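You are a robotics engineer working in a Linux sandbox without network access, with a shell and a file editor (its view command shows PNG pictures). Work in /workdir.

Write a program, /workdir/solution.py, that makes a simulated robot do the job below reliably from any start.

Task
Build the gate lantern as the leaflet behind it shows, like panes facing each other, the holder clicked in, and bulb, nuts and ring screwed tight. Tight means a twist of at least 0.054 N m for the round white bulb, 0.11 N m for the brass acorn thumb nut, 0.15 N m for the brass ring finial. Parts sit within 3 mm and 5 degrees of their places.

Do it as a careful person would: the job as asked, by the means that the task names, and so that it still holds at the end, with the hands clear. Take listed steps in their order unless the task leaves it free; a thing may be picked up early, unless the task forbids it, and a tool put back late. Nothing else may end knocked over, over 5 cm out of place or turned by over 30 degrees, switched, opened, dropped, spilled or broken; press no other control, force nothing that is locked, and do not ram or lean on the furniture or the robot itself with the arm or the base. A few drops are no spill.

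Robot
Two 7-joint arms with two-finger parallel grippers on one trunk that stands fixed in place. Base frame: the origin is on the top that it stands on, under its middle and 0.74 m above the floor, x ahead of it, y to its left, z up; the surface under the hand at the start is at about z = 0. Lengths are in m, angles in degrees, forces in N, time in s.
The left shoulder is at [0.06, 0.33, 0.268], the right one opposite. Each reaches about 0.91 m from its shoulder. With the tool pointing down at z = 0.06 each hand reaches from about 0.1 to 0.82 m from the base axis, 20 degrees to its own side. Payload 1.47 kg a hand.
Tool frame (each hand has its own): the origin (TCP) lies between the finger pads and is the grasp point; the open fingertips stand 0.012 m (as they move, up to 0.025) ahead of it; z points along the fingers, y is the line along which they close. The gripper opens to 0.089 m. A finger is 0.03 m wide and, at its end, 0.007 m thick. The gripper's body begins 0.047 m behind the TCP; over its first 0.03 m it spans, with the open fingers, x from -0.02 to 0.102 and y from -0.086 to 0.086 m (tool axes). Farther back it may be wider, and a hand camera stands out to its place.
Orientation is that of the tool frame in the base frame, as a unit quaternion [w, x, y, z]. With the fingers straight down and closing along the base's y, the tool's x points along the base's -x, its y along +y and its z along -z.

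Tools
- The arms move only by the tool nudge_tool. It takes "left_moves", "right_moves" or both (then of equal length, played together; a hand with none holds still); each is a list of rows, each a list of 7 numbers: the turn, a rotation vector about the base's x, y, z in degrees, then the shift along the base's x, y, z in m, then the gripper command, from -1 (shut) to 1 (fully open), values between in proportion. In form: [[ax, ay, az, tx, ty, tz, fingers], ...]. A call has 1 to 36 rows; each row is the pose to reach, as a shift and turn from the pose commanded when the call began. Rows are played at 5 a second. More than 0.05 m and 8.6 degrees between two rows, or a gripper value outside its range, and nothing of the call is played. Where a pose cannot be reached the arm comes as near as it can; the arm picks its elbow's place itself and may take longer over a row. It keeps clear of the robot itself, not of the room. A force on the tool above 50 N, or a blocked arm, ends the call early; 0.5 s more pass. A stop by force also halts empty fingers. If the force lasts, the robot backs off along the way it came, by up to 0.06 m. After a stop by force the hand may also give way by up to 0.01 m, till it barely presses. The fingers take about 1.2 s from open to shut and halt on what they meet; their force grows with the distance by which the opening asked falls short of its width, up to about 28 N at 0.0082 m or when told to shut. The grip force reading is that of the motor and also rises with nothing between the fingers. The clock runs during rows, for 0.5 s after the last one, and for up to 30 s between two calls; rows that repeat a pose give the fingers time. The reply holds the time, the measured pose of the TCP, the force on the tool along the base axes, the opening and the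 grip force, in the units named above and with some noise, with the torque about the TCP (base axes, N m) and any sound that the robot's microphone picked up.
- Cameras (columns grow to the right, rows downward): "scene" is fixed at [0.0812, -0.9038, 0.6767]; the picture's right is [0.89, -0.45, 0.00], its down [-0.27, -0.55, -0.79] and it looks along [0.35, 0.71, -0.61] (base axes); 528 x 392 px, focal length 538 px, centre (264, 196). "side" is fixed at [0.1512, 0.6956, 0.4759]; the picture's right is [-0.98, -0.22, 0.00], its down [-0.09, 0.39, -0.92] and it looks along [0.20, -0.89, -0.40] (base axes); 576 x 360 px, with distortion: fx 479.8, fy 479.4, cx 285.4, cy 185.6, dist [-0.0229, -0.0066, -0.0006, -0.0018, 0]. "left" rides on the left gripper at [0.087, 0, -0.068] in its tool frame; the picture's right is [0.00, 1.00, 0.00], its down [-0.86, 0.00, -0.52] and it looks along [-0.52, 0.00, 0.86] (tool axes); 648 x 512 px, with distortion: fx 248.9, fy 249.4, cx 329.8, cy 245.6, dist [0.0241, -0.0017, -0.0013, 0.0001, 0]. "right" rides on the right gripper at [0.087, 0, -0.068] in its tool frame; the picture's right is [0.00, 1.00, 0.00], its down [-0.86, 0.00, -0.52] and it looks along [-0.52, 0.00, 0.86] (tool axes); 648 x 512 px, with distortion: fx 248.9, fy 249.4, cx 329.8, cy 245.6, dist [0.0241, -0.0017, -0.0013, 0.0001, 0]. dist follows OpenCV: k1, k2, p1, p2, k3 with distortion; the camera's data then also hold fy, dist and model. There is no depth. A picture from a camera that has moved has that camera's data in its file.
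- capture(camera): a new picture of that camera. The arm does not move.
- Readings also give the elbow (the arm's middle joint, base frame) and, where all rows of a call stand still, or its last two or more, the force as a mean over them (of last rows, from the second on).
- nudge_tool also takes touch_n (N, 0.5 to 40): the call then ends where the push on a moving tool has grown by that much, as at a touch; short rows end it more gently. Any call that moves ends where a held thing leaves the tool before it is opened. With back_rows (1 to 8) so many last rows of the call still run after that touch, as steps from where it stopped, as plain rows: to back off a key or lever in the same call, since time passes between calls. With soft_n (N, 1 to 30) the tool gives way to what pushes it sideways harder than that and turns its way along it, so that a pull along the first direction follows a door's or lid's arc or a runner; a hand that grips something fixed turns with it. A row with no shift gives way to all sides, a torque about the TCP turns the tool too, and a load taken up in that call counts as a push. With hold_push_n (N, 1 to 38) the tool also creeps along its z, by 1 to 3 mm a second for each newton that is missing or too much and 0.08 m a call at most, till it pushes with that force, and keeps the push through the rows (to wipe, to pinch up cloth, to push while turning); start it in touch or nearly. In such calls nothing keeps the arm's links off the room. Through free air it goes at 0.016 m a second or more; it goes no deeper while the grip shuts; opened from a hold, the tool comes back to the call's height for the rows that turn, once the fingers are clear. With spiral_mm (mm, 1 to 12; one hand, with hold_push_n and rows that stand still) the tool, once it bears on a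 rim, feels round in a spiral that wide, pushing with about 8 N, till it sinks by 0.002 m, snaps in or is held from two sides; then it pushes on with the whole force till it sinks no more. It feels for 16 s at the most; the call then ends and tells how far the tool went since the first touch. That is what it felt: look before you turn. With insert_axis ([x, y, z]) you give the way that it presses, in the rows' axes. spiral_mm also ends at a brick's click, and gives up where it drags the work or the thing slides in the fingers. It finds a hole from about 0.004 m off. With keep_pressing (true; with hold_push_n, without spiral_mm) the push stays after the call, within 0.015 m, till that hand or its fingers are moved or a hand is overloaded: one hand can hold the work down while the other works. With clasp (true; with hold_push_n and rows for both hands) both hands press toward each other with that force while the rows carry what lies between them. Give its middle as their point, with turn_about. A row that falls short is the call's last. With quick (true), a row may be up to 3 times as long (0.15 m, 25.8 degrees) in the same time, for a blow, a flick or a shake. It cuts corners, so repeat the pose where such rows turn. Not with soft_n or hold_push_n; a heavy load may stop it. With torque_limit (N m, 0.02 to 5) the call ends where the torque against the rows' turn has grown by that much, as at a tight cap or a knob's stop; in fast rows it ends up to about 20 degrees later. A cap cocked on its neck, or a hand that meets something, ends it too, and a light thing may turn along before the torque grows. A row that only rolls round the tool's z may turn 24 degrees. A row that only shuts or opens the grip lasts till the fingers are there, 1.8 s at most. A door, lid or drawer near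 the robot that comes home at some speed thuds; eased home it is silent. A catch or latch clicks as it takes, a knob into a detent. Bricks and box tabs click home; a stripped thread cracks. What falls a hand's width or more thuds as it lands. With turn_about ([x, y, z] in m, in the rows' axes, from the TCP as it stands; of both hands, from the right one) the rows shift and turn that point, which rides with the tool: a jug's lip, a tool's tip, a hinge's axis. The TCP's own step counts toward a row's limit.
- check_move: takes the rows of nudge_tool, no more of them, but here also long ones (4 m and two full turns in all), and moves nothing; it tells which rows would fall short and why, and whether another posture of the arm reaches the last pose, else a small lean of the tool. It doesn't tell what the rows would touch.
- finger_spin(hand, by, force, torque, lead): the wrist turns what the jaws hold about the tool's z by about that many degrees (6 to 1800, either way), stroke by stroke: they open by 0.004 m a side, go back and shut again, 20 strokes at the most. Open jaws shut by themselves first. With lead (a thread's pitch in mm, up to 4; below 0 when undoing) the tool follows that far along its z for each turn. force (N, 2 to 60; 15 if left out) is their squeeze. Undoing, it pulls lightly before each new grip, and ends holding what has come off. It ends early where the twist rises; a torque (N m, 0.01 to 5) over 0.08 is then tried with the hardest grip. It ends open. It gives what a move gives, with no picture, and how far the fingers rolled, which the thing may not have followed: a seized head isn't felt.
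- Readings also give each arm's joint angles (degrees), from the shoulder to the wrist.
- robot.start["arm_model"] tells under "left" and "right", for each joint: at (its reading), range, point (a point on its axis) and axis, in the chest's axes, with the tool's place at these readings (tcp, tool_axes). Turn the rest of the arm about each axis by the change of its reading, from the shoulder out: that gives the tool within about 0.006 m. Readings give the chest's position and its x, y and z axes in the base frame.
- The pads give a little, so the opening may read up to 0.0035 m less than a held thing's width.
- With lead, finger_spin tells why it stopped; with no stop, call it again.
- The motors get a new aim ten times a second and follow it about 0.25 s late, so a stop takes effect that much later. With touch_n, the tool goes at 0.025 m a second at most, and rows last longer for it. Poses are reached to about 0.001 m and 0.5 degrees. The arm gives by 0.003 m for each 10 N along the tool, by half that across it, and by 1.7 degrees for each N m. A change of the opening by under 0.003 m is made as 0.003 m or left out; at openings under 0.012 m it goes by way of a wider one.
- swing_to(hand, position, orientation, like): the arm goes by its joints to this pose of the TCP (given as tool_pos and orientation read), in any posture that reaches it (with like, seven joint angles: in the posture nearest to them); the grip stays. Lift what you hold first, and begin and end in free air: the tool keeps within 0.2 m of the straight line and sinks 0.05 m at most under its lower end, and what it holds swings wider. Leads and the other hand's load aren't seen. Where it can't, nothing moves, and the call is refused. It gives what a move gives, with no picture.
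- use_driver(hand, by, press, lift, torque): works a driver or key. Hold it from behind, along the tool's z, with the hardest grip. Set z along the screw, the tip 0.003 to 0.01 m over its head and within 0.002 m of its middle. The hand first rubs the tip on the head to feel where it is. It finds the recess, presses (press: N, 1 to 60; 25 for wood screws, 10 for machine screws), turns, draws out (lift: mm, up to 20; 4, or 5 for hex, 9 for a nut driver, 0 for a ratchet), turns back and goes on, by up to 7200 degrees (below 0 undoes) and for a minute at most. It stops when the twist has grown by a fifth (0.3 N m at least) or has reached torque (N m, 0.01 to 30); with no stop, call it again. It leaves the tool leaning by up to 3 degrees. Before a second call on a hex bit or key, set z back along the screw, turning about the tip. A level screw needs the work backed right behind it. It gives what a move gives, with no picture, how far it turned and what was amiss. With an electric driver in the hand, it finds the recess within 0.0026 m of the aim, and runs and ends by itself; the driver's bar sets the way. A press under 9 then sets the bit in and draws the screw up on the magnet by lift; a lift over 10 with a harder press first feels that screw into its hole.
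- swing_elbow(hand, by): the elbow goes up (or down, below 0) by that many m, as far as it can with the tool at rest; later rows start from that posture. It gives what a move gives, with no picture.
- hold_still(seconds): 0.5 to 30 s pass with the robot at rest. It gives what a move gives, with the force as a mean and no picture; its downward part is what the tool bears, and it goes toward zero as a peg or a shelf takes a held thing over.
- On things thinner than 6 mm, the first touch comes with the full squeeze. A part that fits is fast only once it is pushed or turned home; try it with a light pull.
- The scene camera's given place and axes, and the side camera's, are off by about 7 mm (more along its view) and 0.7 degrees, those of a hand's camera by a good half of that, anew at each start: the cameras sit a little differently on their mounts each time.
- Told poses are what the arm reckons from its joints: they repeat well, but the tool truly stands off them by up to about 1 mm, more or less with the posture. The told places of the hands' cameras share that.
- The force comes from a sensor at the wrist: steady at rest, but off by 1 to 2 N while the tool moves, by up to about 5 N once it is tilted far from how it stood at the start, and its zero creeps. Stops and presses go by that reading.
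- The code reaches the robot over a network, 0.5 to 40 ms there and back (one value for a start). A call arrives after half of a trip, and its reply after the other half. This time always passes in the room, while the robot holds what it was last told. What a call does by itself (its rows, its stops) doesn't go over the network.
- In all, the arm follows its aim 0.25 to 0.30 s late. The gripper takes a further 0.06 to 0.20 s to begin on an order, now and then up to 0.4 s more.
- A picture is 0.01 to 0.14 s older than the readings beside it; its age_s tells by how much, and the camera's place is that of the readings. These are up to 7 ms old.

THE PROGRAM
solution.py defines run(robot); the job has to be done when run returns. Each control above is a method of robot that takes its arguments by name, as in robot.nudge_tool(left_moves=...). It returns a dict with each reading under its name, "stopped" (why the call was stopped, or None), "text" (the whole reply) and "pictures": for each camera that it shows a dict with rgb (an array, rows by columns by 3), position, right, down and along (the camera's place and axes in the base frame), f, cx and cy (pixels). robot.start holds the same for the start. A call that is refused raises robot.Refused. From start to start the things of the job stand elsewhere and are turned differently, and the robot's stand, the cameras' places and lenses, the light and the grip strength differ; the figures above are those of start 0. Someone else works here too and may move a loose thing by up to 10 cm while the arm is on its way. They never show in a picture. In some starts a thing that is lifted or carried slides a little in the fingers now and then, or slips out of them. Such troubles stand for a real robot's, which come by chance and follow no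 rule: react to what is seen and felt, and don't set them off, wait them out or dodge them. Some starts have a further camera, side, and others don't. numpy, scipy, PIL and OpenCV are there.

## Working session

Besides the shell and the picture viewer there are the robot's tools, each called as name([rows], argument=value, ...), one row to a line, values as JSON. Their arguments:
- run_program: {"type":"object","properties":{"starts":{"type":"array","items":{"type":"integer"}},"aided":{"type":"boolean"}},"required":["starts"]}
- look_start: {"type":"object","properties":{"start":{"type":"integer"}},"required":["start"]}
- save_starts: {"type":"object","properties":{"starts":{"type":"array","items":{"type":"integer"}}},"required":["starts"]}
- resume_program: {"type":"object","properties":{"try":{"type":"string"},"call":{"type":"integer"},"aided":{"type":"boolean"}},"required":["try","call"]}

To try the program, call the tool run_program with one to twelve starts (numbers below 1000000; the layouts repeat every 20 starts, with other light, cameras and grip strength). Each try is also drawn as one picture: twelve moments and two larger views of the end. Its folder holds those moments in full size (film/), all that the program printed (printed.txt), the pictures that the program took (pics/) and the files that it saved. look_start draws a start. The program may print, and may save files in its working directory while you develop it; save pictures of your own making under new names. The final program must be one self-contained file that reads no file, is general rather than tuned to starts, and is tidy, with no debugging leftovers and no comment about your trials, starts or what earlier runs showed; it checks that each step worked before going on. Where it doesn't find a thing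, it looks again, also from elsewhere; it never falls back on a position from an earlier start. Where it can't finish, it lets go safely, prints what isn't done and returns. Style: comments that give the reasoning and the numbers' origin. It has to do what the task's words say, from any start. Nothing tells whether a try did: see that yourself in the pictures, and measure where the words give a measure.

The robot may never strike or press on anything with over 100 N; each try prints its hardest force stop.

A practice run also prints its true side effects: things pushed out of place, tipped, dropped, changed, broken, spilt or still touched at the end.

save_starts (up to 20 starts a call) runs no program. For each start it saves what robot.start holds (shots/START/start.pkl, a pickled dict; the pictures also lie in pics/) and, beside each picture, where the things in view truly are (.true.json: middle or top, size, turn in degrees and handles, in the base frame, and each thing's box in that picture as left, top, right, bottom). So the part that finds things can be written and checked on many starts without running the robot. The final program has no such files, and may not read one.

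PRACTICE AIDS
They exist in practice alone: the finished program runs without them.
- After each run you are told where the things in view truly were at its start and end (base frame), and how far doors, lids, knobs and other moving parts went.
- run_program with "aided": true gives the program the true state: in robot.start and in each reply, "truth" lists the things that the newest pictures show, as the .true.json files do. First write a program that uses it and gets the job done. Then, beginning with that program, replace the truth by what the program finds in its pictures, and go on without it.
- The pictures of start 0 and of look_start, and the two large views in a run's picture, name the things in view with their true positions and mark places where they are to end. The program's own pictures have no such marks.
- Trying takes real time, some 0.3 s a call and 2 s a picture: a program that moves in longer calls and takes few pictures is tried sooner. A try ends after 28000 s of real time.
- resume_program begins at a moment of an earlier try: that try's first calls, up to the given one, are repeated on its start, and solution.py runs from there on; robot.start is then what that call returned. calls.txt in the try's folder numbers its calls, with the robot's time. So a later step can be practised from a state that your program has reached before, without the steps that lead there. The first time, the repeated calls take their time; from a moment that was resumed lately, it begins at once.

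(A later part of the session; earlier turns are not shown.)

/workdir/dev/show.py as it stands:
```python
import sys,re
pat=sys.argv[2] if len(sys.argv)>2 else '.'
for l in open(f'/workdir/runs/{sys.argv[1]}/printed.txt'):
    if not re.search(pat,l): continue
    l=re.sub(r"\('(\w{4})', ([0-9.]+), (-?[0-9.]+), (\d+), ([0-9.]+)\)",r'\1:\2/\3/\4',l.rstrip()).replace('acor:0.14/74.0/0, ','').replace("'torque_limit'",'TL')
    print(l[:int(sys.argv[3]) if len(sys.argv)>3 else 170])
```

run_program(starts=[0,6,10,16], aided=true)

```text
start 0: the program ran to its end; ended at 1188 s after 552 calls; force stops 0; side effects: none; picture: runs/027_start0/film.png
truly, at the start (base frame, m): silver cone reflector middle [0.335, -0.02, 0.032], turned -90.0 degrees; grooved corner post middle [0.255, 0.055, 0.06], turned -90.0 degrees; amber pane middle [0.255, 0.145, 0.056], turned -90.0 degrees; grooved corner post middle [0.325, 0.055, 0.06], turned -90.0 degrees; opal pane middle [0.325, 0.145, 0.056], turned -90.0 degrees; grooved corner post middle [0.395, 0.055, 0.06], turned -90.0 degrees; amber pane middle [0.395, 0.145, 0.056], turned -90.0 degrees; grooved corner post middle [0.465, 0.055, 0.06], turned -90.0 degrees; opal pane middle [0.465, 0.145, 0.056], turned -90.0 degrees; square top frame middle [0.345, -0.32, 0.031], turned -90.0 degrees; copper lantern roof middle [0.474, -0.364, 0.047], turned -96.0 degrees; black rain disc middle [0.34, -0.445, 0.027], turned -90.0 degrees; ivory lamp holder middle [0.255, -0.03, 0.035], turned -90.0 degrees; round white bulb middle [0.415, -0.025, 0.049], turned -90.0 degrees; brass acorn thumb nut middle [0.245, -0.28, 0.021], turned -90.0 degrees; brass acorn thumb nut middle [0.245, -0.335, 0.021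], turned -90.0 degrees
truly, at the end (base frame, m): silver cone reflector middle [0.35, -0.155, 0.05], turned -30.0 degrees; grooved corner post middle [0.396, -0.109, 0.077], turned -89.0 degrees; amber pane middle [0.35, -0.109, 0.08], turned 0.0 degrees; grooved corner post middle [0.396, -0.202, 0.077], turned -90.0 degrees; opal pane middle [0.397, -0.156, 0.08], turned -90.0 degrees; grooved corner post middle [0.303, -0.201, 0.077], turned -91.0 degrees; amber pane middle [0.349, -0.202, 0.08], turned 0.0 degrees; grooved corner post middle [0.304, -0.109, 0.077], turned 180.0 degrees; opal pane middle [0.303, -0.155, 0.08], turned -90.0 degrees; square top frame middle [0.35, -0.154, 0.128], turned -90.0 degrees; copper lantern roof middle [0.35, -0.154, 0.159], turned -91.0 degrees; black rain disc middle [0.35, -0.155, 0.182], turned -46.0 degrees; ivory lamp holder middle [0.35, -0.155, 0.053], turned -92.0 degrees; round white bulb middle [0.35, -0.155, 0.094], turned 79.0 degrees; brass acorn thumb nut middle [0.396, -0.109, 0.14], turned 56.0 degrees; brass acorn thumb nut middle [0.395, -0.201, 0.14], turned 56.0 degrees
9] t=1163.4 nudge l 10 {'torque_limit': 0.08} p=[350.2, -155.3, 235.3] F=[0.7, 1.8, 0.0] Mz=0.0 w=7.1/28.3 j=[-93, -21, 146, 92, 12, 70, -131] ez=0.53 
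  stroke 160 16 {'torque_limit': 0.08} 0.3 [0.7 1.8 0. ] [-0.15  0.19  0.  ] False
   [540] t=1166.5 nudge l 10  p=[350.5, -155.7, 235.6] F=[1.4, 1.0, -0.1] Mz=0.01 w=43.3/0.1 j=[-72, -32, 116, 91, 30, 76, 38] ez=0.50 
   [541] t=1168.0 nudge l 1  p=[350.6, -155.4, 235.6] F=[0.9, 1.4, 0.3] Mz=0.02 w=6.9/27.8 j=[-72, -32, 116, 91, 30, 76, 38] ez=0.50 
   [542] t=1171.9 nudge l 33 {'torque_limit': 0.08} p=[350.3, -155.1, 235.3] F=[0.5, 2.1, 0.4] Mz=-0.05 w=6.9/28.0 j=[-81, -25, 131, 92, 20, 72, -48] ez=0.52 stopped in row 17: the torque grew by the amount asked; the commanded pose is now the measured one
  stroke 92 6 {'torque_limit': 0.08} 0.3 [0.5 2.1 0.4] [-0.16  0.22 -0.05] True
  seated with 2 left
   [543] t=1173.0 nudge l 3  p=[350.3, -155.1, 235.3] F=[0.5, 2.3, 0.3] Mz=-0.03 w=6.9/28.1 j=[-81, -25, 131, 92, 20, 72, -48] ez=0.52 
   [544] t=1176.5 nudge l 36 {'torque_limit': 0.18} p=[350.1, -154.9, 235.3] F=[1.5, 1.1, 0.0] Mz=-0.01 w=7.1/28.1 j=[-82, -25, 132, 92, 19, 72, -58] ez=0.52 stopped in row 9: the torque grew by the amount asked; the commanded pose is now the measured one
  stroke 11 1.5 {'torque_limit': 0.18} 0.3 [1.5 1.1 0. ] [-0.12  0.21 -0.01] True
   [545] t=1177.4 nudge l 2  p=[350.0, -154.9, 235.3] F=[1.1, 1.3, 0.4] Mz=0.27 w=7.1/28.1 j=[-82, -25, 133, 92, 19, 72, -64] ez=0.52 
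  stroke 6 3.0 {} 0.3 [1.1 1.3 0.4] [-0.17  0.19  0.27] False
   [546] t=1178.3 nudge l 1  p=[350.0, -154.9, 235.3] F=[1.1, 1.4, 0.1] Mz=0.02 w=19.2/0.0 j=[-83, -25, 133, 92, 19, 72, -64] ez=0.52 
   [547] t=1179.7 nudge l 4  p=[349.7, -154.6, 264.7] F=[1.3, 1.2, -0.1] Mz=0.02 w=19.2/0.1 j=[-82, -24, 132, 88, 18, 76, -64] ez=0.52 
   [548] t=1181.0 nudge l 1  p=[349.7, -154.6, 264.6] F=[1.4, 1.2, -0.1] Mz=0.02 w=50.4/0.0 j=[-82, -24, 132, 88, 18, 76, -64] ez=0.52 
   [549] capture left
  lantern [ 349.4  -155.81   11.93] [-0.03  0.01 -0.23] 0.63
  CONFIRM ring finial [ 0.3  0.3 -0.8] 0.2 0.7
The lantern is built.
   [550] t=1182.7 nudge l 1  p=[349.7, -154.6, 264.6] F=[1.2, 1.2, 0.0] Mz=0.02 w=58.4/0.3 j=[-82, -24, 132, 88, 18, 76, -64] ez=0.52 
   [551] t=1184.1 nudge l 4  p=[350.4, -154.4, 295.2] F=[1.2, 1.1, 0.1] Mz=0.01 w=58.4/0.1 j=[-83, -24, 131, 83, 18, 81, -64] ez=0.52 
   [552] t=1187.5 nudge l 14  p=[300.5, 470.3, 301.2] F=[1.1, 1.1, 0.0] Mz=0.01 w=58.4/0.0 j=[-135, 67, 138, 135, -39, 102, 17] ez=0.42

start 6: the program ran to its end; ended at 566 s after 276 calls; force stops 0; side effects: none; picture: runs/027_start6/film.png
truly, at the start (base frame, m): silver cone reflector middle [0.347, 0.015, 0.032], turned 178.0 degrees; grooved corner post middle [0.255, 0.105, 0.06], turned -90.0 degrees; amber pane middle [0.255, 0.195, 0.056], turned -90.0 degrees; grooved corner post middle [0.325, 0.105, 0.06], turned -90.0 degrees; opal pane middle [0.325, 0.195, 0.056], turned -90.0 degrees; grooved corner post middle [0.395, 0.105, 0.06], turned -90.0 degrees; amber pane middle [0.395, 0.195, 0.056], turned -90.0 degrees; grooved corner post middle [0.465, 0.105, 0.06], turned -90.0 degrees; opal pane middle [0.465, 0.195, 0.056], turned -90.0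 degrees; square top frame middle [0.345, -0.27, 0.031], turned -90.0 degrees; copper lantern roof middle [0.47, -0.27, 0.047], turned -90.0 degrees; black rain disc middle [0.34, -0.395, 0.027], turned -90.0 degrees; ivory lamp holder middle [0.241, 0.013, 0.025], turned 148.0 degrees; round white bulb middle [0.408, -0.013, 0.028], turned -133.0 degrees; brass acorn thumb nut middle [0.245, -0.23, 0.021], turned -90.0 degrees; brass acorn thumb nut middle [0.245, -0.285, 0.021], turned -90.0 degrees
truly, at the end (base frame, m): silver cone reflector middle [0.348, -0.104, 0.05], turned -150.0 degrees; grooved corner post middle [0.255, 0.105, 0.06], turned -90.0 degrees; amber pane middle [0.255, 0.195, 0.056], turned -90.0 degrees; grooved corner post middle [0.325, 0.105, 0.06], turned -90.0 degrees; opal pane middle [0.325, 0.195, 0.056], turned -90.0 degrees; grooved corner post middle [0.395, 0.105, 0.06], turned -90.0 degrees; amber pane middle [0.395, 0.195, 0.056], turned -90.0 degrees; grooved corner post middle [0.465, 0.105, 0.06], turned -90.0 degrees; opal pane middle [0.465, 0.195, 0.056], turned -90.0 degrees; square top frame middle [0.345, -0.27, 0.031], turned -90.0 degrees; copper lantern roof middle [0.47, -0.27, 0.047], turned -90.0 degrees; black rain disc middle [0.34, -0.395, 0.027], turned -90.0 degrees; ivory lamp holder middle [0.478, -0.105, 0.035], turned -137.0 degrees; round white bulb middle [0.478, -0.105, 0.083], turned -46.0 degrees; brass acorn thumb nut middle [0.245, -0.23, 0.021], turned -90.0 degrees; brass acorn thumb nut middle [0.245, -0.285, 0.021], turned -90.0 degrees
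 r 4  p=[476.5, -117.4, 151.0] F=[0.5, -0.3, -0.4] Mz=-0.02 w=67.5/0.0 j=[130, -32, -96, 122, -37, 60, 54] ez=0.52 
   [252] t=519.1 nudge r 12  p=[300.7, -470.1, 300.9] F=[0.7, -0.6, -0.1] Mz=-0.01 w=67.5/0.1 j=[54, -75, -43, 134, -44, 109, 23] ez=0.38 
   [253] t=520.3 nudge r 3  p=[400.4, -399.6, 259.9] F=[0.5, -0.5, -0.9] Mz=-0.01 w=88.7/0.0 j=[71, -62, -56, 131, -47, 94, 33] ez=0.43 
   [254] capture right
   [255] t=523.3 nudge r 12  p=[250.9, -280.6, 261.4] F=[0.7, -0.6, -0.4] Mz=-0.02 w=88.7/0.1 j=[86, -85, -34, 151, -37, 109, -21] ez=0.34 
   [256] capture right
   [257] t=526.2 nudge r 12  p=[401.0, -219.9, 260.5] F=[0.7, -0.4, -0.2] Mz=-0.01 w=88.7/0.1 j=[84, -42, -52, 132, -32, 79, 48] ez=0.51 
   [258] capture right
   [259] t=529.2 nudge r 12  p=[450.1, -119.7, 259.6] F=[0.4, -0.1, -0.5] Mz=-0.01 w=88.7/0.0 j=[122, -46, -72, 115, -44, 84, -28] ez=0.48 
   [260] capture right
   [261] t=532.2 nudge r 12  p=[400.1, -20.4, 260.9] F=[0.8, -0.4, -0.2] Mz=-0.02 w=88.7/0.0 j=[126, -17, -77, 114, -17, 71, 56] ez=0.55 
   [262] capture right
   [263] t=535.0 nudge r 11  p=[300.4, -469.6, 300.6] F=[0.7, 0.1, 0.1] Mz=-0.01 w=88.7/0.0 j=[61, -81, -42, 133, -47, 115, 29] ez=0.35 
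   [264] t=536.2 nudge l 3  p=[399.9, 400.1, 260.7] F=[0.1, 0.4, -0.8] Mz=-0.01 w=88.5/0.0 j=[45, -38, -45, 134, -26, 77, 13] ez=0.52 
   [265] capture left
   [266] t=539.1 nudge l 12  p=[249.2, 279.4, 261.3] F=[-0.2, 0.0, 0.0] Mz=-0.01 w=88.5/0.1 j=[63, -71, -28, 153, -26, 96, -39] ez=0.41 
   [267] capture left
   [268] t=542.1 nudge l 12  p=[400.3, 219.1, 260.7] F=[0.1, 0.2, -0.7] Mz=-0.01 w=88.5/0.1 j=[51, -26, -29, 134, -13, 71, 30] ez=0.55 
   [269] capture left
   [270] t=545.1 nudge l 12  p=[449.1, 119.7, 260.6] F=[-0.1, 0.1, -0.1] Mz=-0.02 w=88.5/0.1 j=[71, -8, -40, 118, -6, 69, -57] ez=0.56 
   [271] capture left
   [272] t=548.1 nudge l 12  p=[398.8, 18.9, 260.5] F=[0.0, 0.3, -0.6] Mz=-0.02 w=88.5/0.0 j=[68, -3, -25, 115, -1, 68, 44] ez=0.56 
   [273] capture left
STATE 2_273 at call 273
== SEAT 2 bulb
Trouble: no bulb is in sight.
GIVE UP five attempts at one step failed
   [274] t=560.7 nudge l 1  p=[398.8, 19.1, 260.5] F=[0.1, 0.5, -0.6] Mz=-0.02 w=88.5/0.1 j=[68, -3, -25, 115, -1, 68, 44] ez=0.56 
   [275] t=562.0 nudge l 4  p=[398.5, 19.5, 291.0] F=[0.2, 0.5, -0.6] Mz=-0.02 w=88.5/0.1 j=[68, -4, -24, 111, -2, 73, 44] ez=0.56 
   [276] t=565.6 nudge l 11  p=[300.5, 469.7, 301.2] F=[-0.1, -0.2, -0.6] Mz=-0.02 w=88.5/0.1 j=[43, -66, -42, 135, -38, 101, 15] ez=0.42

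start 10: the program ran to its end; ended at 1312 s after 621 calls; force stops 0; side effects: none; picture: runs/027_start10/film.png
truly, at the start (base frame, m): silver cone reflector middle [0.335, 0.08, 0.032], turned -90.0 degrees; grooved corner post middle [0.255, 0.155, 0.06], turned -90.0 degrees; amber pane middle [0.255, 0.245, 0.056], turned -90.0 degrees; grooved corner post middle [0.325, 0.155, 0.06], turned -90.0 degrees; opal pane middle [0.325, 0.245, 0.056], turned -90.0 degrees; grooved corner post middle [0.395, 0.155, 0.06], turned -90.0 degrees; amber pane middle [0.395, 0.245, 0.056], turned -90.0 degrees; grooved corner post middle [0.465, 0.155, 0.06], turned -90.0 degrees; opal pane middle [0.465, 0.245, 0.056], turned -90.0 degrees; square top frame middle [0.345, -0.22, 0.031], turned -90.0 degrees; copper lantern roof middle [0.47, -0.22, 0.047], turned -90.0 degrees; black rain disc middle [0.34, -0.345, 0.027], turned -90.0 degrees; ivory lamp holder middle [0.253, 0.082, 0.025], turned -179.0 degrees; round white bulb middle [0.415, 0.075, 0.049], turned -90.0 degrees; brass acorn thumb nut middle [0.245, -0.18, 0.021], turned -90.0 degrees; brass acorn thumb nut middle [0.23, -0.222, 0.021], turned -176.0 degrees
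truly, at the end (base frame, m): silver cone reflector middle [0.349, -0.055, 0.05], turned -60.0 degrees; grooved corner post middle [0.395, -0.009, 0.077], turned 179.0 degrees; grooved corner post middle [0.395, -0.101, 0.077], turned -91.0 degrees; opal pane middle [0.395, -0.054, 0.08], turned -90.0 degrees; grooved corner post middle [0.304, -0.101, 0.077], turned 180.0 degrees; amber pane middle [0.349, -0.1, 0.08], turned 0.0 degrees; grooved corner post middle [0.303, -0.009, 0.077], turned -180.0 degrees; opal pane middle [0.304, -0.054, 0.08], turned -90.0 degrees; square top frame middle [0.349, -0.056, 0.128], turned -90.0 degrees; copper lantern roof middle [0.349, -0.056, 0.159], turned -91.0 degrees; black rain disc middle [0.349, -0.056, 0.182], turned -61.0 degrees; ivory lamp holder middle [0.349, -0.055, 0.053], turned 99.0 degrees; round white bulb middle [0.349, -0.055, 0.094], turned 53.0 degrees; brass acorn thumb nut middle [0.395, -0.101, 0.14], turned 54.0 degrees; brass acorn thumb nut middle [0.395, -0.009, 0.14], turned -50.0 degrees; brass acorn thumb nut middle [0.303, -0.101, 0.14], turned 66.0 degrees
5, 49] ez=0.56 
   [608] t=1286.8 nudge l 10 {'torque_limit': 0.08} p=[348.2, -55.8, 234.7] F=[-0.2, 1.0, -0.2] Mz=-0.03 w=7.2/28.2 j=[-7, 4, 62, 113, -4, 65, -110] ez=0.56 
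  stroke 160 16 {'torque_limit': 0.08} -0.0 [-0.2  1.  -0.2] [-0.08  0.04 -0.03] False
   [609] t=1289.9 nudge l 10  p=[348.0, -55.8, 235.2] F=[0.4, -0.1, -0.3] Mz=-0.01 w=43.2/0.1 j=[5, 3, 49, 113, -2, 65, 69] ez=0.56 
   [610] t=1291.5 nudge l 1  p=[348.8, -55.7, 234.7] F=[-0.1, 0.7, -0.1] Mz=-0.01 w=6.8/27.8 j=[5, 3, 49, 113, -3, 65, 69] ez=0.56 
   [611] t=1296.0 nudge l 35 {'torque_limit': 0.08} p=[348.3, -56.0, 234.5] F=[0.9, 0.1, -0.1] Mz=-0.07 w=6.8/27.3 j=[-3, 4, 58, 113, -4, 65, -30] ez=0.56 stopped in row 18: the torque grew by the amount asked; the commanded pose is now the measured one
  stroke 100 6 {'torque_limit': 0.08} -0.2 [ 0.9  0.1 -0.1] [-0.01  0.   -0.07] True
  seated with -7 left
   [612] t=1297.2 nudge l 3  p=[348.1, -56.0, 234.5] F=[1.1, 0.4, 0.0] Mz=-0.04 w=6.8/27.6 j=[-3, 4, 58, 113, -4, 65, -30] ez=0.56 
   [613] t=1301.3 nudge l 36 {'torque_limit': 0.18} p=[347.7, -56.6, 234.4] F=[0.3, 0.1, 0.0] Mz=-0.02 w=7.2/27.9 j=[-4, 4, 58, 113, -4, 65, -43] ez=0.56 stopped in row 10: the torque grew by the amount asked; the commanded pose is now the measured one
  stroke 13 1.5 {'torque_limit': 0.18} -0.3 [0.3 0.1 0. ] [-0.03  0.03 -0.02] True
   [614] t=1302.3 nudge l 2  p=[347.7, -56.5, 234.4] F=[0.0, -0.1, -0.1] Mz=0.22 w=7.2/28.0 j=[-4, 4, 59, 113, -4, 65, -49] ez=0.56 
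  stroke 6 3.0 {} -0.3 [ 0.  -0.1 -0.1] [-0.06  0.04  0.22] False
   [615] t=1303.5 nudge l 1  p=[347.6, -56.5, 234.3] F=[0.2, 0.5, -0.2] Mz=-0.01 w=19.1/0.1 j=[-4, 4, 59, 113, -4, 65, -49] ez=0.56 
   [616] t=1304.6 nudge l 3  p=[347.4, -56.4, 264.3] F=[0.1, 0.3, 0.1] Mz=-0.02 w=19.1/0.0 j=[-4, 2, 58, 109, -2, 70, -50] ez=0.56 
   [617] t=1306.0 nudge l 1  p=[347.3, -56.3, 264.2] F=[0.1, 0.3, 0.3] Mz=-0.01 w=50.4/0.0 j=[-4, 2, 58, 109, -2, 70, -51] ez=0.56 
   [618] capture left
  lantern [348.67 -54.17  11.98] [ 0.01 -0.02 -0.36] 0.65
  CONFIRM ring finial [ 0.6 -1.5 -0.6] 0.1 0.71
The lantern is built.
   [619] t=1307.4 nudge l 1  p=[347.3, -56.3, 264.1] F=[0.1, 0.4, 0.0] Mz=-0.01 w=58.3/0.0 j=[-4, 2, 58, 109, -2, 70, -51] ez=0.56 
   [620] t=1308.8 nudge l 4  p=[347.6, -56.4, 294.4] F=[0.3, 0.3, -0.1] Mz=-0.01 w=58.3/0.1 j=[-4, 1, 58, 105, -1, 74, -51] ez=0.56 
   [621] t=1312.3 nudge l 14  p=[298.4, 469.6, 300.7] F=[0.1, 0.0, 0.1] Mz=-0.02 w=58.3/0.1 j=[-40, -41, 7, 140, 4, 81, -35] ez=0.52

start 16: the program ran to its end; ended at 849 s after 449 calls; force stops 0; side effects: none; picture: runs/027_start16/film.png
truly, at the start (base frame, m): silver cone reflector middle [0.335, 0.08, 0.032], turned -90.0 degrees; grooved corner post middle [0.255, 0.155, 0.06], turned -90.0 degrees; amber pane middle [0.255, 0.245, 0.056], turned -90.0 degrees; grooved corner post middle [0.325, 0.155, 0.06], turned -90.0 degrees; opal pane middle [0.325, 0.245, 0.056], turned -90.0 degrees; grooved corner post middle [0.395, 0.155, 0.06], turned -90.0 degrees; amber pane middle [0.395, 0.245, 0.056], turned -90.0 degrees; grooved corner post middle [0.465, 0.155, 0.06], turned -90.0 degrees; opal pane middle [0.465, 0.245, 0.056], turned -90.0 degrees; square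 top frame middle [0.345, -0.22, 0.031], turned -90.0 degrees; copper lantern roof middle [0.474, -0.25, 0.047], turned 95.0 degrees; black rain disc middle [0.34, -0.345, 0.027], turned -90.0 degrees; ivory lamp holder middle [0.266, 0.075, 0.025], turned 86.0 degrees; round white bulb middle [0.415, 0.075, 0.049], turned -90.0 degrees; brass acorn thumb nut middle [0.245, -0.18, 0.021], turned -90.0 degrees; brass acorn thumb nut middle [0.245, -0.235, 0.021], turned -90.0 degrees
truly, at the end (base frame, m): silver cone reflector middle [0.35, -0.055, 0.05], turned -150.0 degrees; grooved corner post middle [0.396, -0.009, 0.078], turned -179.0 degrees; amber pane middle [0.35, -0.008, 0.08], turned 0.0 degrees; grooved corner post middle [0.396, -0.101, 0.078], turned -90.0 degrees; opal pane middle [0.395, -0.055, 0.08], turned -90.0 degrees; grooved corner post middle [0.304, -0.101, 0.078], turned 179.0 degrees; amber pane middle [0.35, -0.102, 0.08], turned 0.0 degrees; grooved corner post middle [0.304, -0.009, 0.078], turned -177.0 degrees; opal pane middle [0.305, -0.055, 0.08], turned -90.0 degrees; square top frame middle [0.35, -0.049, 0.143], turned -90.0 degrees; copper lantern roof middle [0.474, -0.25, 0.047], turned 95.0 degrees; black rain disc middle [0.34, -0.345, 0.027], turned -90.0 degrees; ivory lamp holder middle [0.35, -0.055, 0.053], turned 103.0 degrees; round white bulb middle [0.35, -0.055, 0.095], turned 54.0 degrees; brass acorn thumb nut middle [0.245, -0.18, 0.021], turned -90.0 degrees; brass acorn thumb nut middle [0.245, -0.235, 0.021], turned -90.0 degrees
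, 68, 42] ez=0.56 
   [424] t=804.5 nudge l 4  p=[399.3, 21.1, 291.5] F=[-0.4, 1.1, -0.3] Mz=-0.01 w=88.8/0.0 j=[36, -4, 6, 111, 0, 73, 42] ez=0.56 
   [425] t=807.4 nudge l 11  p=[298.8, 470.8, 300.5] F=[-0.2, 0.8, 0.1] Mz=-0.01 w=88.8/0.0 j=[18, -51, -32, 138, -24, 88, -3] ez=0.49 
   [426] t=808.6 nudge r 3  p=[400.9, -399.6, 259.9] F=[-0.1, 0.2, 0.5] Mz=0.01 w=88.8/0.0 j=[35, -33, -39, 135, -21, 74, 8] ez=0.54 
   [427] capture right
   [428] t=811.5 nudge r 12  p=[250.4, -280.9, 260.2] F=[0.0, 0.0, 0.6] Mz=0.02 w=88.8/0.0 j=[56, -68, -25, 153, -23, 93, -45] ez=0.42 
   [429] capture right
   [430] t=814.5 nudge r 12  p=[400.6, -220.5, 260.4] F=[-0.1, -0.2, 0.8] Mz=0.01 w=88.8/0.2 j=[42, -25, -21, 134, -9, 70, 26] ez=0.56 
   [431] capture right
   [432] t=817.5 nudge r 12  p=[450.2, -120.5, 259.9] F=[-0.1, -0.5, 0.9] Mz=0.02 w=88.8/0.0 j=[56, -7, -27, 119, -4, 68, -59] ez=0.56 
   [433] capture right
   [434] t=820.5 nudge r 12  p=[400.3, -19.5, 259.5] F=[0.0, -0.1, 0.5] Mz=0.01 w=88.8/0.1 j=[56, -3, -13, 115, -1, 68, 43] ez=0.56 
   [435] capture right
   [436] t=823.5 nudge r 11  p=[299.1, -471.3, 300.1] F=[-0.1, 0.1, 0.6] Mz=0.02 w=88.8/0.0 j=[34, -60, -39, 136, -33, 95, 8] ez=0.45 
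   [437] t=824.6 nudge l 3  p=[399.4, 401.0, 260.6] F=[0.4, 0.8, 0.0] Mz=0.01 w=88.8/0.1 j=[29, -31, -34, 135, -18, 73, 4] ez=0.54 
   [438] capture left
   [439] t=827.7 nudge l 12  p=[249.2, 280.4, 260.2] F=[0.2, 1.1, 0.0] Mz=-0.02 w=88.8/0.2 j=[51, -66, -22, 154, -20, 91, -49] ez=0.43 
   [440] capture left
   [441] t=830.8 nudge l 12  p=[399.2, 221.4, 260.6] F=[0.3, 0.8, 0.1] Mz=0.0 w=88.8/0.0 j=[36, -24, -16, 134, -7, 69, 24] ez=0.56 
   [442] capture left
   [443] t=833.8 nudge l 12  p=[449.3, 120.6, 260.8] F=[0.2, 0.9, 0.1] Mz=-0.01 w=88.8/0.1 j=[50, -7, -20, 118, -3, 68, -59] ez=0.57 
   [444] capture left
   [445] t=836.8 nudge l 12  p=[399.5, 20.3, 261.0] F=[0.0, 1.1, 0.3] Mz=-0.02 w=88.8/0.1 j=[50, -3, -7, 115, -1, 68, 43] ez=0.56 
   [446] capture left
STATE 11_446 at call 446
== SEAT 11 top frame
Trouble: no top frame is in sight.
GIVE UP five attempts at one step failed
   [447] t=844.7 nudge l 1  p=[399.1, 20.6, 260.9] F=[0.1, 1.2, 0.3] Mz=-0.02 w=88.8/0.0 j=[50, -3, -7, 115, -1, 68, 43] ez=0.56 
   [448] t=846.0 nudge l 4  p=[399.2, 20.7, 290.9] F=[0.1, 0.9, -0.1] Mz=0.0 w=88.8/0.0 j=[50, -4, -7, 111, -1, 73, 43] ez=0.56 
   [449] t=849.0 nudge l 11  p=[298.4, 471.3, 300.1] F=[0.3, 0.8, 0.5] Mz=-0.01 w=88.8/0.1 j=[30, -57, -38, 137, -31, 93, 5] ez=0.46
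```

```bash
cd /workdir; cat >> dev/harness.py <<'E'
_print=print; _LOG=open('log.txt','w',buffering=1)
def print(*a,**k):
    _print(*a,**k,file=_LOG)
    if a and isinstance(a[0],str) and a[0].startswith(('Trouble','GIVE','The ','Giving')): _print(*a,**k)
E
sed -i "s#for l in open(f'/workdir/runs/{sys.argv\[1\]}/printed.txt'):#import os\nf=f'/workdir/runs/{sys.argv[1]}/log.txt'\nfor l in open(f if os.path.exists(f) else f.replace('log.txt','printed.txt')):#" dev/show.py
python3 dev/show.py 027_start6 "^[^ ]|^  [^ ]|^    TR" 150 | head -90
```

```text
right mount [2.   2.31 9.19] [ 0.04  0.02 -0.02] 0.15065629841784514
left mount [ 0.14 -3.14  5.61] [-0.26  0.3   0.16] 0.11985157668941182
STATE 0_38 at call 38
== SEAT 0 lamp holder
  mouth 5.747196197509766 0.6533889854663933
  mouth 6.835001707077026 0.6878759407248725
  grip left 6.0 3.0 -60 12 [-17.8   0.    9. ] [-0. -0. -1.] [ 0. -0. -1.]
  seen [1.7 2.5 0. ] [-0.5  0.3  0.6] 0.68
  grip left 6.0 3.0 -60 12 [-17.8   0.    8.8] [-0.  0. -1.] [ 0.01 -0.   -1.  ]
  load [-0.59  0.05  0.3 ] [ 0.   -0.79  0.  ] 0.57
  offered [-0.1  3.1 -0.2] [ 0.  -0.5  0.4] [0.63028265]
  place score 6.0
  load [-2.02 -0.23  0.28] [ 0.22 -1.15  0.  ] 0.57
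  lantern [ 349.49 -104.85   11.6 ] [ 0.03 -0.01  0.06] 0.66
  peck [0.4 0.4] short 7.4 entry 14.0
  short 4.6 [1.2 0.1 0.6] [ 0.09  0.1  -0.01] [0.2 0.4 4.6]
  short 4.5 [ 1.2 -0.1  0.6] [0.07 0.11 0.  ] [-0.2  0.7  4.5]
  lantern [ 350.02 -104.96   11.69] [ 0.   -0.04  0.14] 0.66
  CONFIRM lamp holder [ 0.2  0.1 -0.2] 0.1 0.69
STATE 1_81 at call 81
== SEAT 1 reflector
  grip left 6.0 3.0 18 12 [ 0.   0.  54.4] [-0. -0. -1.] [ 0.87 -0.5   0.  ]
  seen [ 0.5  0.3 -0. ] [-0. -0.  0.] 0.63
  grip left 6.0 3.0 18 12 [ 0.   0.  54.4] [ 0. -0. -1.] [ 0.87 -0.5   0.  ]
  place score 4.0
  load [-0.76  0.05  1.47] [-0.08 -0.33  0.  ] 0.74
  lantern [ 349.96 -104.03   11.28] [ 0.05 -0.01  0.23] 0.56
  peck [-0.5 -0.3] short 4.7 entry 45.0
  short 0.3 [-0.6  0.4 -0.8] [-0.06 -0.09  0.  ] [-0.1 -0.   0.3]
  lantern [ 349.99 -104.17   11.5 ] [ 0.04 -0.05  0.16] 0.6
  CONFIRM reflector [-0.2  0.5  0.7] 0.3 0.7
STATE 2_97 at call 97
== SEAT 2 bulb
  grip right 0.9 1.4 98 4 [-21.5  -0.    3.5] [-0. -0. -1.] [-0.29 -0.   -0.96]
  seen [-3.5 -5.8 -0. ] [-0.   0.1  6.5] 0.57
  grip right 5.9 1.3 105 7 [-21.5  -0.    3.5] [-0.  0. -1.] [-0.29 -0.   -0.96]
  load [ 0.3   0.38 -0.11] [ 0.06 -0.45  0.  ] 0.31
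  offered [ 0.4 -0.1 -0.2] [-0.   0.8  0. ] [0.64832817]
  place score -1426.5
  load [0.05 0.01 0.44] [ 0.05 -0.34 -0.  ] 0.43
  lantern [ 350.6  -104.33   11.27] [ 0.06 -0.03  0.19] 0.6
  peck [-0.3 -0.4] short 9.4 entry 18.0
  stroke 288 8 {} 6.8 [-1.6  0.3  4. ] [0.05 0.04 0.01] False
    TRUTH [(0.1, 117.0, 0)]
  PULL -0.1 0.0 6.8
  peck [ 0.4 -0.1] short 15.2 entry 18.0
  peck [-0.4  0.1] short 15.5 entry 18.0
  peck [-0.7 -0.5] short 15.1 entry 18.0
  peck [ 0.9 -0.1] short 15.3 entry 18.0
  peck [-0.8 -0.2] short 15.3 entry 18.0
  peck [-1.9  0. ] short 15.1 entry 18.0
  peck [-0.1  1.4] short 15.0 entry 18.0
  peck [2.8 1.2] short 15.2 entry 18.0
  peck [ 1.6 -0. ] short 15.3 entry 18.0
  peck [ 2.  -0.7] short 15.4 entry 18.0
  peck [-1.1 -2.6] short 18.0 entry 18.0
  peck [ 0.9 -1.1] short 15.3 entry 18.0
  peck [-1.1  0.8] short 17.6 entry 18.0
  peck [0.9 1.6] short 17.1 entry 18.0
  peck [-1.1 -0.7] short 15.2 entry 18.0
  peck [-3.   0.8] short 15.2 entry 18.0
  peck [-2.6 -0.9] short 14.7 entry 18.0
  peck [ 2.9 -0.4] short 14.2 entry 18.0
  peck [-1.   2.1] short 17.5 entry 18.0
  peck [-0.6 -1.7] short 14.6 entry 18.0
Trouble: the bulb found no way in.
STATE 2_192 at call 192
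== SEAT 2 bulb
  grip right 6.0 3.0 -27 12 [ 0.   0.  68.8] [-0.  0. -1.] [1. 0. 0.]
  seen [-2.9  5.   0. ] [0. 0. 0.] 0.05
Trouble: the bulb is not where it was.
STATE 2_219 at call 219
== SEAT 2 bulb
  grip right 6.0 3.0 -27 12 [ 0.   0.  68.8] [ 0. -0. -1.] [1. 0. 0.]
  seen [-4.2  3.9  0. ] [-0.  0.  0.] -0.0
Trouble: the bulb is not where it was.
STATE 2_246 at call 246
== SEAT 2 bulb
  grip right 6.0 3.0 -27 12 [ 0.   0.  68.8] [ 0.  0. -1.] [1. 0. 0.]
  seen [-2.4  5.1 -0. ] [ 0. -0. -0.] 0.05
Trouble: the bulb is not where it was.
STATE 2_273 at call 273
== SEAT 2 bulb
Trouble: no bulb is in sight.
GIVE UP five attempts at one step failed
```

```bash
cd /workdir; python3 dev/show.py 027_start16 "Trouble|CONFIRM|mouth" 150 | head -30; sed -n '/SEAT 11/,/STATE/p' runs/027_start16/printed.txt | head -60 | sed -E 's/j=\[[^]]*\] ez=[0-9.]*//' | cut -c1-190 | head -42
```

```text
  mouth 7.2866363525390625 0.6557543517795626
  mouth 5.929211139678955 0.7033479399168872
  CONFIRM lamp holder [ 0.3  0.4 -0.3] 0.1 0.67
  CONFIRM reflector [ 0.7 -0.2  0. ] 0.3 0.81
  CONFIRM bulb [-0.1  0.2  0.2] 0.0 0.7
  CONFIRM post [-0.5 -0.1  0. ] 0.1 0.49
  CONFIRM post [ 0.2 -0.5 -0.2] 0.0 0.43
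  CONFIRM post [-0.1  0.3  0. ] 0.5 0.52
  CONFIRM post [ 0.8  0.5 -0. ] 0.0 0.54
  CONFIRM amber pane [ 0.1  0.5 -0.1] 0.4 0.91
  CONFIRM amber pane [-0.1 -0.7  0. ] 0.5 0.93
Trouble: the opal pane slipped out of the fingers.
Trouble: the opal pane does not go home.
  CONFIRM opal pane [-0.5 -0.4 -0.2] 0.3 0.96
  CONFIRM opal pane [ 1.  -0.1 -0.1] 0.1 0.95
Trouble: the top frame slipped out of the fingers.
Trouble: no top frame is in sight.
Trouble: no top frame is in sight.
Trouble: no top frame is in sight.
Trouble: no top frame is in sight.
== SEAT 11 top frame
  grip right 6.0 3.0 -13 12 [  0.  -46.5  26.1] [ 0.  0. -1.] [1. 0. 0.]
   [343] t=654.2 nudge l 14  p=[299.5, 469.7, 300.4] F=[0.1, 0.9, -0.3] Mz=-0.01 w=50.0/0.0  
   [344] t=656.8 nudge r 10  p=[345.6, -265.8, 70.5] F=[-0.2, -0.1, 0.6] Mz=0.01 w=56.7/0.2  
   [345] capture right
  seen [ 0.2 -0.1 -0. ] [-0.  -0.  -0.1] 0.75
  grip right 6.0 3.0 -13 12 [  0.  -46.5  26.1] [ 0. -0. -1.] [1. 0. 0.]
   [346] t=658.1 nudge r 3  p=[345.3, -266.5, 68.2] F=[-0.1, 0.3, 0.6] Mz=0.01 w=36.7/0.1  
   [347] t=659.3 nudge r 3 {'touch_n': 4.0} p=[345.4, -266.3, 54.4] F=[0.0, -0.1, 0.7] Mz=0.0 w=36.7/0.0  
   [348] t=660.7 nudge r 1  p=[345.3, -266.4, 54.3] F=[-0.3, -0.5, 0.6] Mz=0.03 w=24.8/24.3  
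   [349] t=662.0 nudge r 4  p=[345.1, -265.9, 83.8] F=[-0.1, 0.0, -0.7] Mz=-0.01 w=24.8/23.9  
  place score 6.0
   [350] t=664.4 nudge r 10  p=[350.3, -102.2, 180.7] F=[0.0, 0.2, 0.8] Mz=0.0 w=16.0/0.1  stopped in row 10: the held thing left the tool; the commanded pose is now the measured one
Trouble: the top frame slipped out of the fingers.
   [351] t=665.4 nudge r 1  p=[350.2, -102.3, 180.5] F=[-0.2, 0.2, 0.7] Mz=0.02 w=23.9/0.1  
   [352] t=666.6 nudge r 3  p=[350.2, -102.2, 210.8] F=[-0.4, 0.0, 0.6] Mz=0.01 w=23.9/0.1  
   [353] t=669.1 nudge r 9  p=[299.7, -471.4, 299.9] F=[0.0, 0.2, 0.5] Mz=0.01 w=23.9/0.0  
   [354] t=671.1 nudge r 3  p=[399.3, -402.1, 260.5] F=[-0.3, 0.2, 0.4] Mz=0.0 w=88.8/0.0  
   [355] capture right
   [356] t=674.9 nudge r 12  p=[251.3, -279.0, 259.8] F=[-0.1, 0.0, 0.4] Mz=0.01 w=88.8/0.0  
   [357] capture right
   [358] t=677.9 nudge r 12  p=[399.6, -220.0, 260.5] F=[-0.3, 0.1, 0.7] Mz=0.01 w=88.8/0.0  
   [359] capture right
   [360] t=680.8 nudge r 12  p=[450.5, -120.9, 259.8] F=[-0.3, -0.3, 0.8] Mz=-0.01 w=88.8/0.1  
   [361] capture right
   [362] t=683.8 nudge r 12  p=[400.2, -19.9, 259.9] F=[-0.3, -0.1, 0.8] Mz=0.0 w=88.8/0.0  
   [363] capture right
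   [364] t=686.8 nudge r 11  p=[299.8, -471.0, 300.0] F=[-0.3, -0.1, 0.7] Mz=0.01 w=88.8/0.0  
   [365] t=688.8 nudge l 3  p=[398.3, 402.1, 261.3] F=[-0.3, 1.1, -0.3] Mz=-0.01 w=88.8/0.1  
   [366] capture left
   [367] t=692.5 nudge l 12  p=[250.0, 279.3, 259.8] F=[0.2, 1.0, -0.7] Mz=-0.01 w=88.8/0.1  
   [368] capture left
   [369] t=695.5 nudge l 12  p=[400.0, 220.8, 260.5] F=[0.1, 1.0, -0.2] Mz=-0.01 w=88.8/0.2  
   [370] capture left
   [371] t=698.5 nudge l 12  p=[449.1, 120.3, 260.3] F=[-0.3, 1.1, 0.2] Mz=0.0 w=88.8/0.1  
   [372] capture left
   [373] t=701.5 nudge l 12  p=[399.5, 21.1, 260.2] F=[0.0, 0.8, -0.6] Mz=-0.02 w=88.8/0.0  
   [374] capture left
STATE 11_374 at call 374
== SEAT 11 top frame
Trouble: no top frame is in sight.
   [375] t=711.0 nudge l 1  p=[399.6, 21.3, 260.5] F=[0.0, 0.8, -0.6] Mz=-0.01 w=88.8/0.0  
```

```bash
cd /workdir; grep -n -B9 -A3 "opal pane slipped" runs/027_start16/printed.txt | sed -E 's/j=\[[^]]*\] ez=[0-9.]*//' | cut -c1-200;  grep -B16 -A10 "opal pane does not" runs/027_start16/printed.txt | sed -E 's/j=\[[^]]*\] ez=[0-9.]*//' | cut -c1-160; grep -E "  load" runs/027_start16/printed.txt | tr '\n' ' '
```

```text
386-  grip left 6.0 3.0 -72 12 [ 0.   0.  92.5] [ 0.  0. -1.] [-1.  0.  0.]
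387-   [238] t=460.5 nudge l 17  p=[326.0, 244.7, 136.8] F=[0.1, 0.6, -0.3] Mz=0.0 w=34.9/0.1  
388-   [239] capture left
389-  seen [-0.1  0.2 -0. ] [-0.  -0.  -0.3] 0.77
390-  grip left 6.0 3.0 -72 12 [ 0.   0.  92.5] [ 0.  0. -1.] [-1.  0.  0.]
391-   [240] t=461.7 nudge l 3  p=[324.5, 244.2, 136.3] F=[0.2, 1.0, -0.7] Mz=0.0 w=14.7/0.0  
392-   [241] t=463.7 nudge l 7 {'touch_n': 4.0} p=[324.9, 244.1, 105.4] F=[0.0, 0.7, -0.3] Mz=0.0 w=14.7/0.0  
393-   [242] t=465.1 nudge l 1  p=[324.8, 244.1, 105.2] F=[0.1, 0.7, -0.3] Mz=0.0 w=2.7/24.9  
394-   [243] t=466.4 nudge l 4  p=[324.4, 244.4, 135.6] F=[-0.5, 0.5, -0.5] Mz=-0.01 w=0.0/22.5  stopped in row 4: the held thing left the tool; the commanded pose is now the measured one
395:Trouble: the opal pane slipped out of the fingers.
396-   [244] t=467.6 nudge l 1  p=[324.4, 244.4, 135.5] F=[-0.5, 0.5, -0.4] Mz=-0.01 w=14.1/0.0  
397-   [245] t=468.8 nudge l 3  p=[324.0, 244.5, 165.8] F=[0.1, 0.7, -0.6] Mz=0.0 w=14.1/0.1  
398-   [246] t=472.1 nudge l 14  p=[299.5, 470.8, 300.3] F=[-0.5, 0.7, -0.2] Mz=-0.01 w=14.1/0.0  
   [276] t=523.2 nudge l 2  p=[396.0, -55.2, 224.2] F=[-0.2, 0.9, -0.8] Mz=-0.01 w=2.7/25.2  
   [277] t=525.6 nudge l 12 {'touch_n': 3} p=[396.2, -55.7, 218.1] F=[-0.6, 0.8, -0.6] Mz=0.0 w=2.7/25.1  stopped in row 9: TOUCH
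  peck [ 0.8 -0.7] short 88.8 entry 89.0
   [278] t=527.6 nudge l 3  p=[394.5, -56.2, 222.2] F=[0.0, 1.0, -0.7] Mz=-0.01 w=2.7/24.8  
   [279] t=529.7 nudge l 10 {'touch_n': 3} p=[394.6, -56.4, 217.9] F=[0.1, 0.7, 0.5] Mz=-0.01 w=2.7/24.9  stopped in row 8: TOUCH
  peck [1.5 0.9] short 88.6 entry 89.0
   [280] t=531.7 nudge l 3  p=[396.1, -54.7, 219.6] F=[-0.2, 0.8, -0.8] Mz=0.0 w=2.7/25.0  
   [281] t=533.2 nudge l 10 {'touch_n': 3} p=[396.2, -55.0, 218.5] F=[-0.2, 0.8, 0.0] Mz=-0.01 w=2.7/24.7  stopped in row 5: TOUCH
  peck [ 0.1 -0.7] short 89.2 entry 89.0
   [282] t=534.4 nudge l 3  p=[395.2, -55.4, 221.1] F=[0.0, 0.9, -0.7] Mz=-0.01 w=2.7/25.3  
   [283] t=537.1 nudge l 11 {'touch_n': 3} p=[395.5, -55.4, 211.5] F=[-0.3, 0.4, -0.4] Mz=0.0 w=2.7/25.1  
  peck [ 0.4 -0. ] short 82.2 entry 89.0
   [284] t=542.1 nudge l 25 {'touch_n': 6} p=[396.0, -56.3, 133.2] F=[-0.4, 0.8, 0.4] Mz=-0.01 w=2.7/25.3  stopped in row 22: TOUCH
  short 3.9 [-0.4  0.8  0.4] [-0.09 -0.03 -0.01] [ 0.4 -0.1  3.9]
   [285] t=543.5 nudge l 7 {'touch_n': 6} p=[395.8, -56.1, 133.2] F=[-0.7, 0.5, 0.6] Mz=0.01 w=2.7/24.8  stopped in row 4: TOUCH
  short 3.9 [-0.7  0.5  0.6] [ 0.   -0.04  0.01] [ 0.3 -0.   3.9]
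Trouble: the opal pane does not go home.
   [286] t=544.8 nudge l 4  p=[395.4, -55.2, 153.9] F=[-0.1, 0.8, -0.5] Mz=-0.01 w=2.7/25.0  
   [287] t=548.4 nudge l 15  p=[324.4, 240.9, 140.8] F=[0.1, 0.4, -0.3] Mz=-0.01 w=2.7/24.9  
   [288] t=552.5 nudge l 22 {'touch_n': 4.0} p=[324.4, 241.2, 109.6] F=[-0.1, 0.5, 0.1] Mz=0.0 w=2.7/24.9  stopped in row 18: TOUCH
   [289] t=553.7 nudge l 1  p=[324.3, 241.2, 109.5] F=[-0.2, 0.7, -0.6] Mz=0.0 w=14.7/0.1  
   [290] t=554.8 nudge l 3  p=[324.0, 240.7, 139.9] F=[0.2, 0.8, -0.3] Mz=-0.01 w=14.7/0.1  
   [291] t=558.4 nudge l 15  p=[298.3, 470.1, 301.1] F=[-0.4, 0.7, -0.2] Mz=-0.01 w=14.7/0.0  
   [292] t=560.4 nudge r 3  p=[399.3, -402.1, 260.1] F=[-0.2, -0.1, 0.6] Mz=0.01 w=88.8/0.1  
   [293] capture right
   [294] t=563.4 nudge r 12  p=[250.0, -280.6, 260.5] F=[-0.4, 0.4, 0.6] Mz=0.0 w=88.8/0.0  
   [295] capture right
  load [0.28 0.05 0.08] [0.03 1.6  0.  ] 0.54   load [-1.47  0.04  0.61] [ 0.08 -0.52 -0.  ] 0.57   load [-0.49  0.03  0.46] [-0.02 -0.14 -0.  ] 0.6   load [-1.62  0.26 -0.04] [-0.19 -0.4  -0.  ] 0.69   load [-0.15  0.05  0.04] [-0.12 -0.17 -0.  ] 0.73   load [-1.75  0.15 -0.03] [-0.05 -0.49 -0.  ] 0.55   load [-0.11  0.01  0.07] [-0.01 -0.07  0.  ] 0.56   load [-0.43 -0.27 -0.05] [ 0.27  0.07 -0.1 ] 0.52   load [-1.38 -0.19  0.09] [ 0.19 -0.44 -0.14] 0.55   load [-0.58  0.26 -0.05] [-0.1  -0.04  0.07] 0.46   load [ 0.54  0.19 -0.15] [-0.07  0.74  0.06] 0.45   load [-0.61  0.21  0.16] [ 0.01 -0.04  0.02] 0.7   load [ 1.18  0.08 -0.45] [-0.03  0.56 -0.08] 0.66   load [-0.63  0.26  0.3 ] [-0.03 -0.26  0.04] 0.67   load [ 1.33  0.06 -0.41] [ 0.01  0.56 -0.12] 0.68   load [-1.42  0.33 -0.02] [-0.06 -0.53  0.  ] 0.76   load [-0.17  0.32 -0.01] [-0.04  0.03  0.02] 0.76   load [-0.16  0.29  0.19] [-0.03 -0.12  0.05] 0.76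 
```

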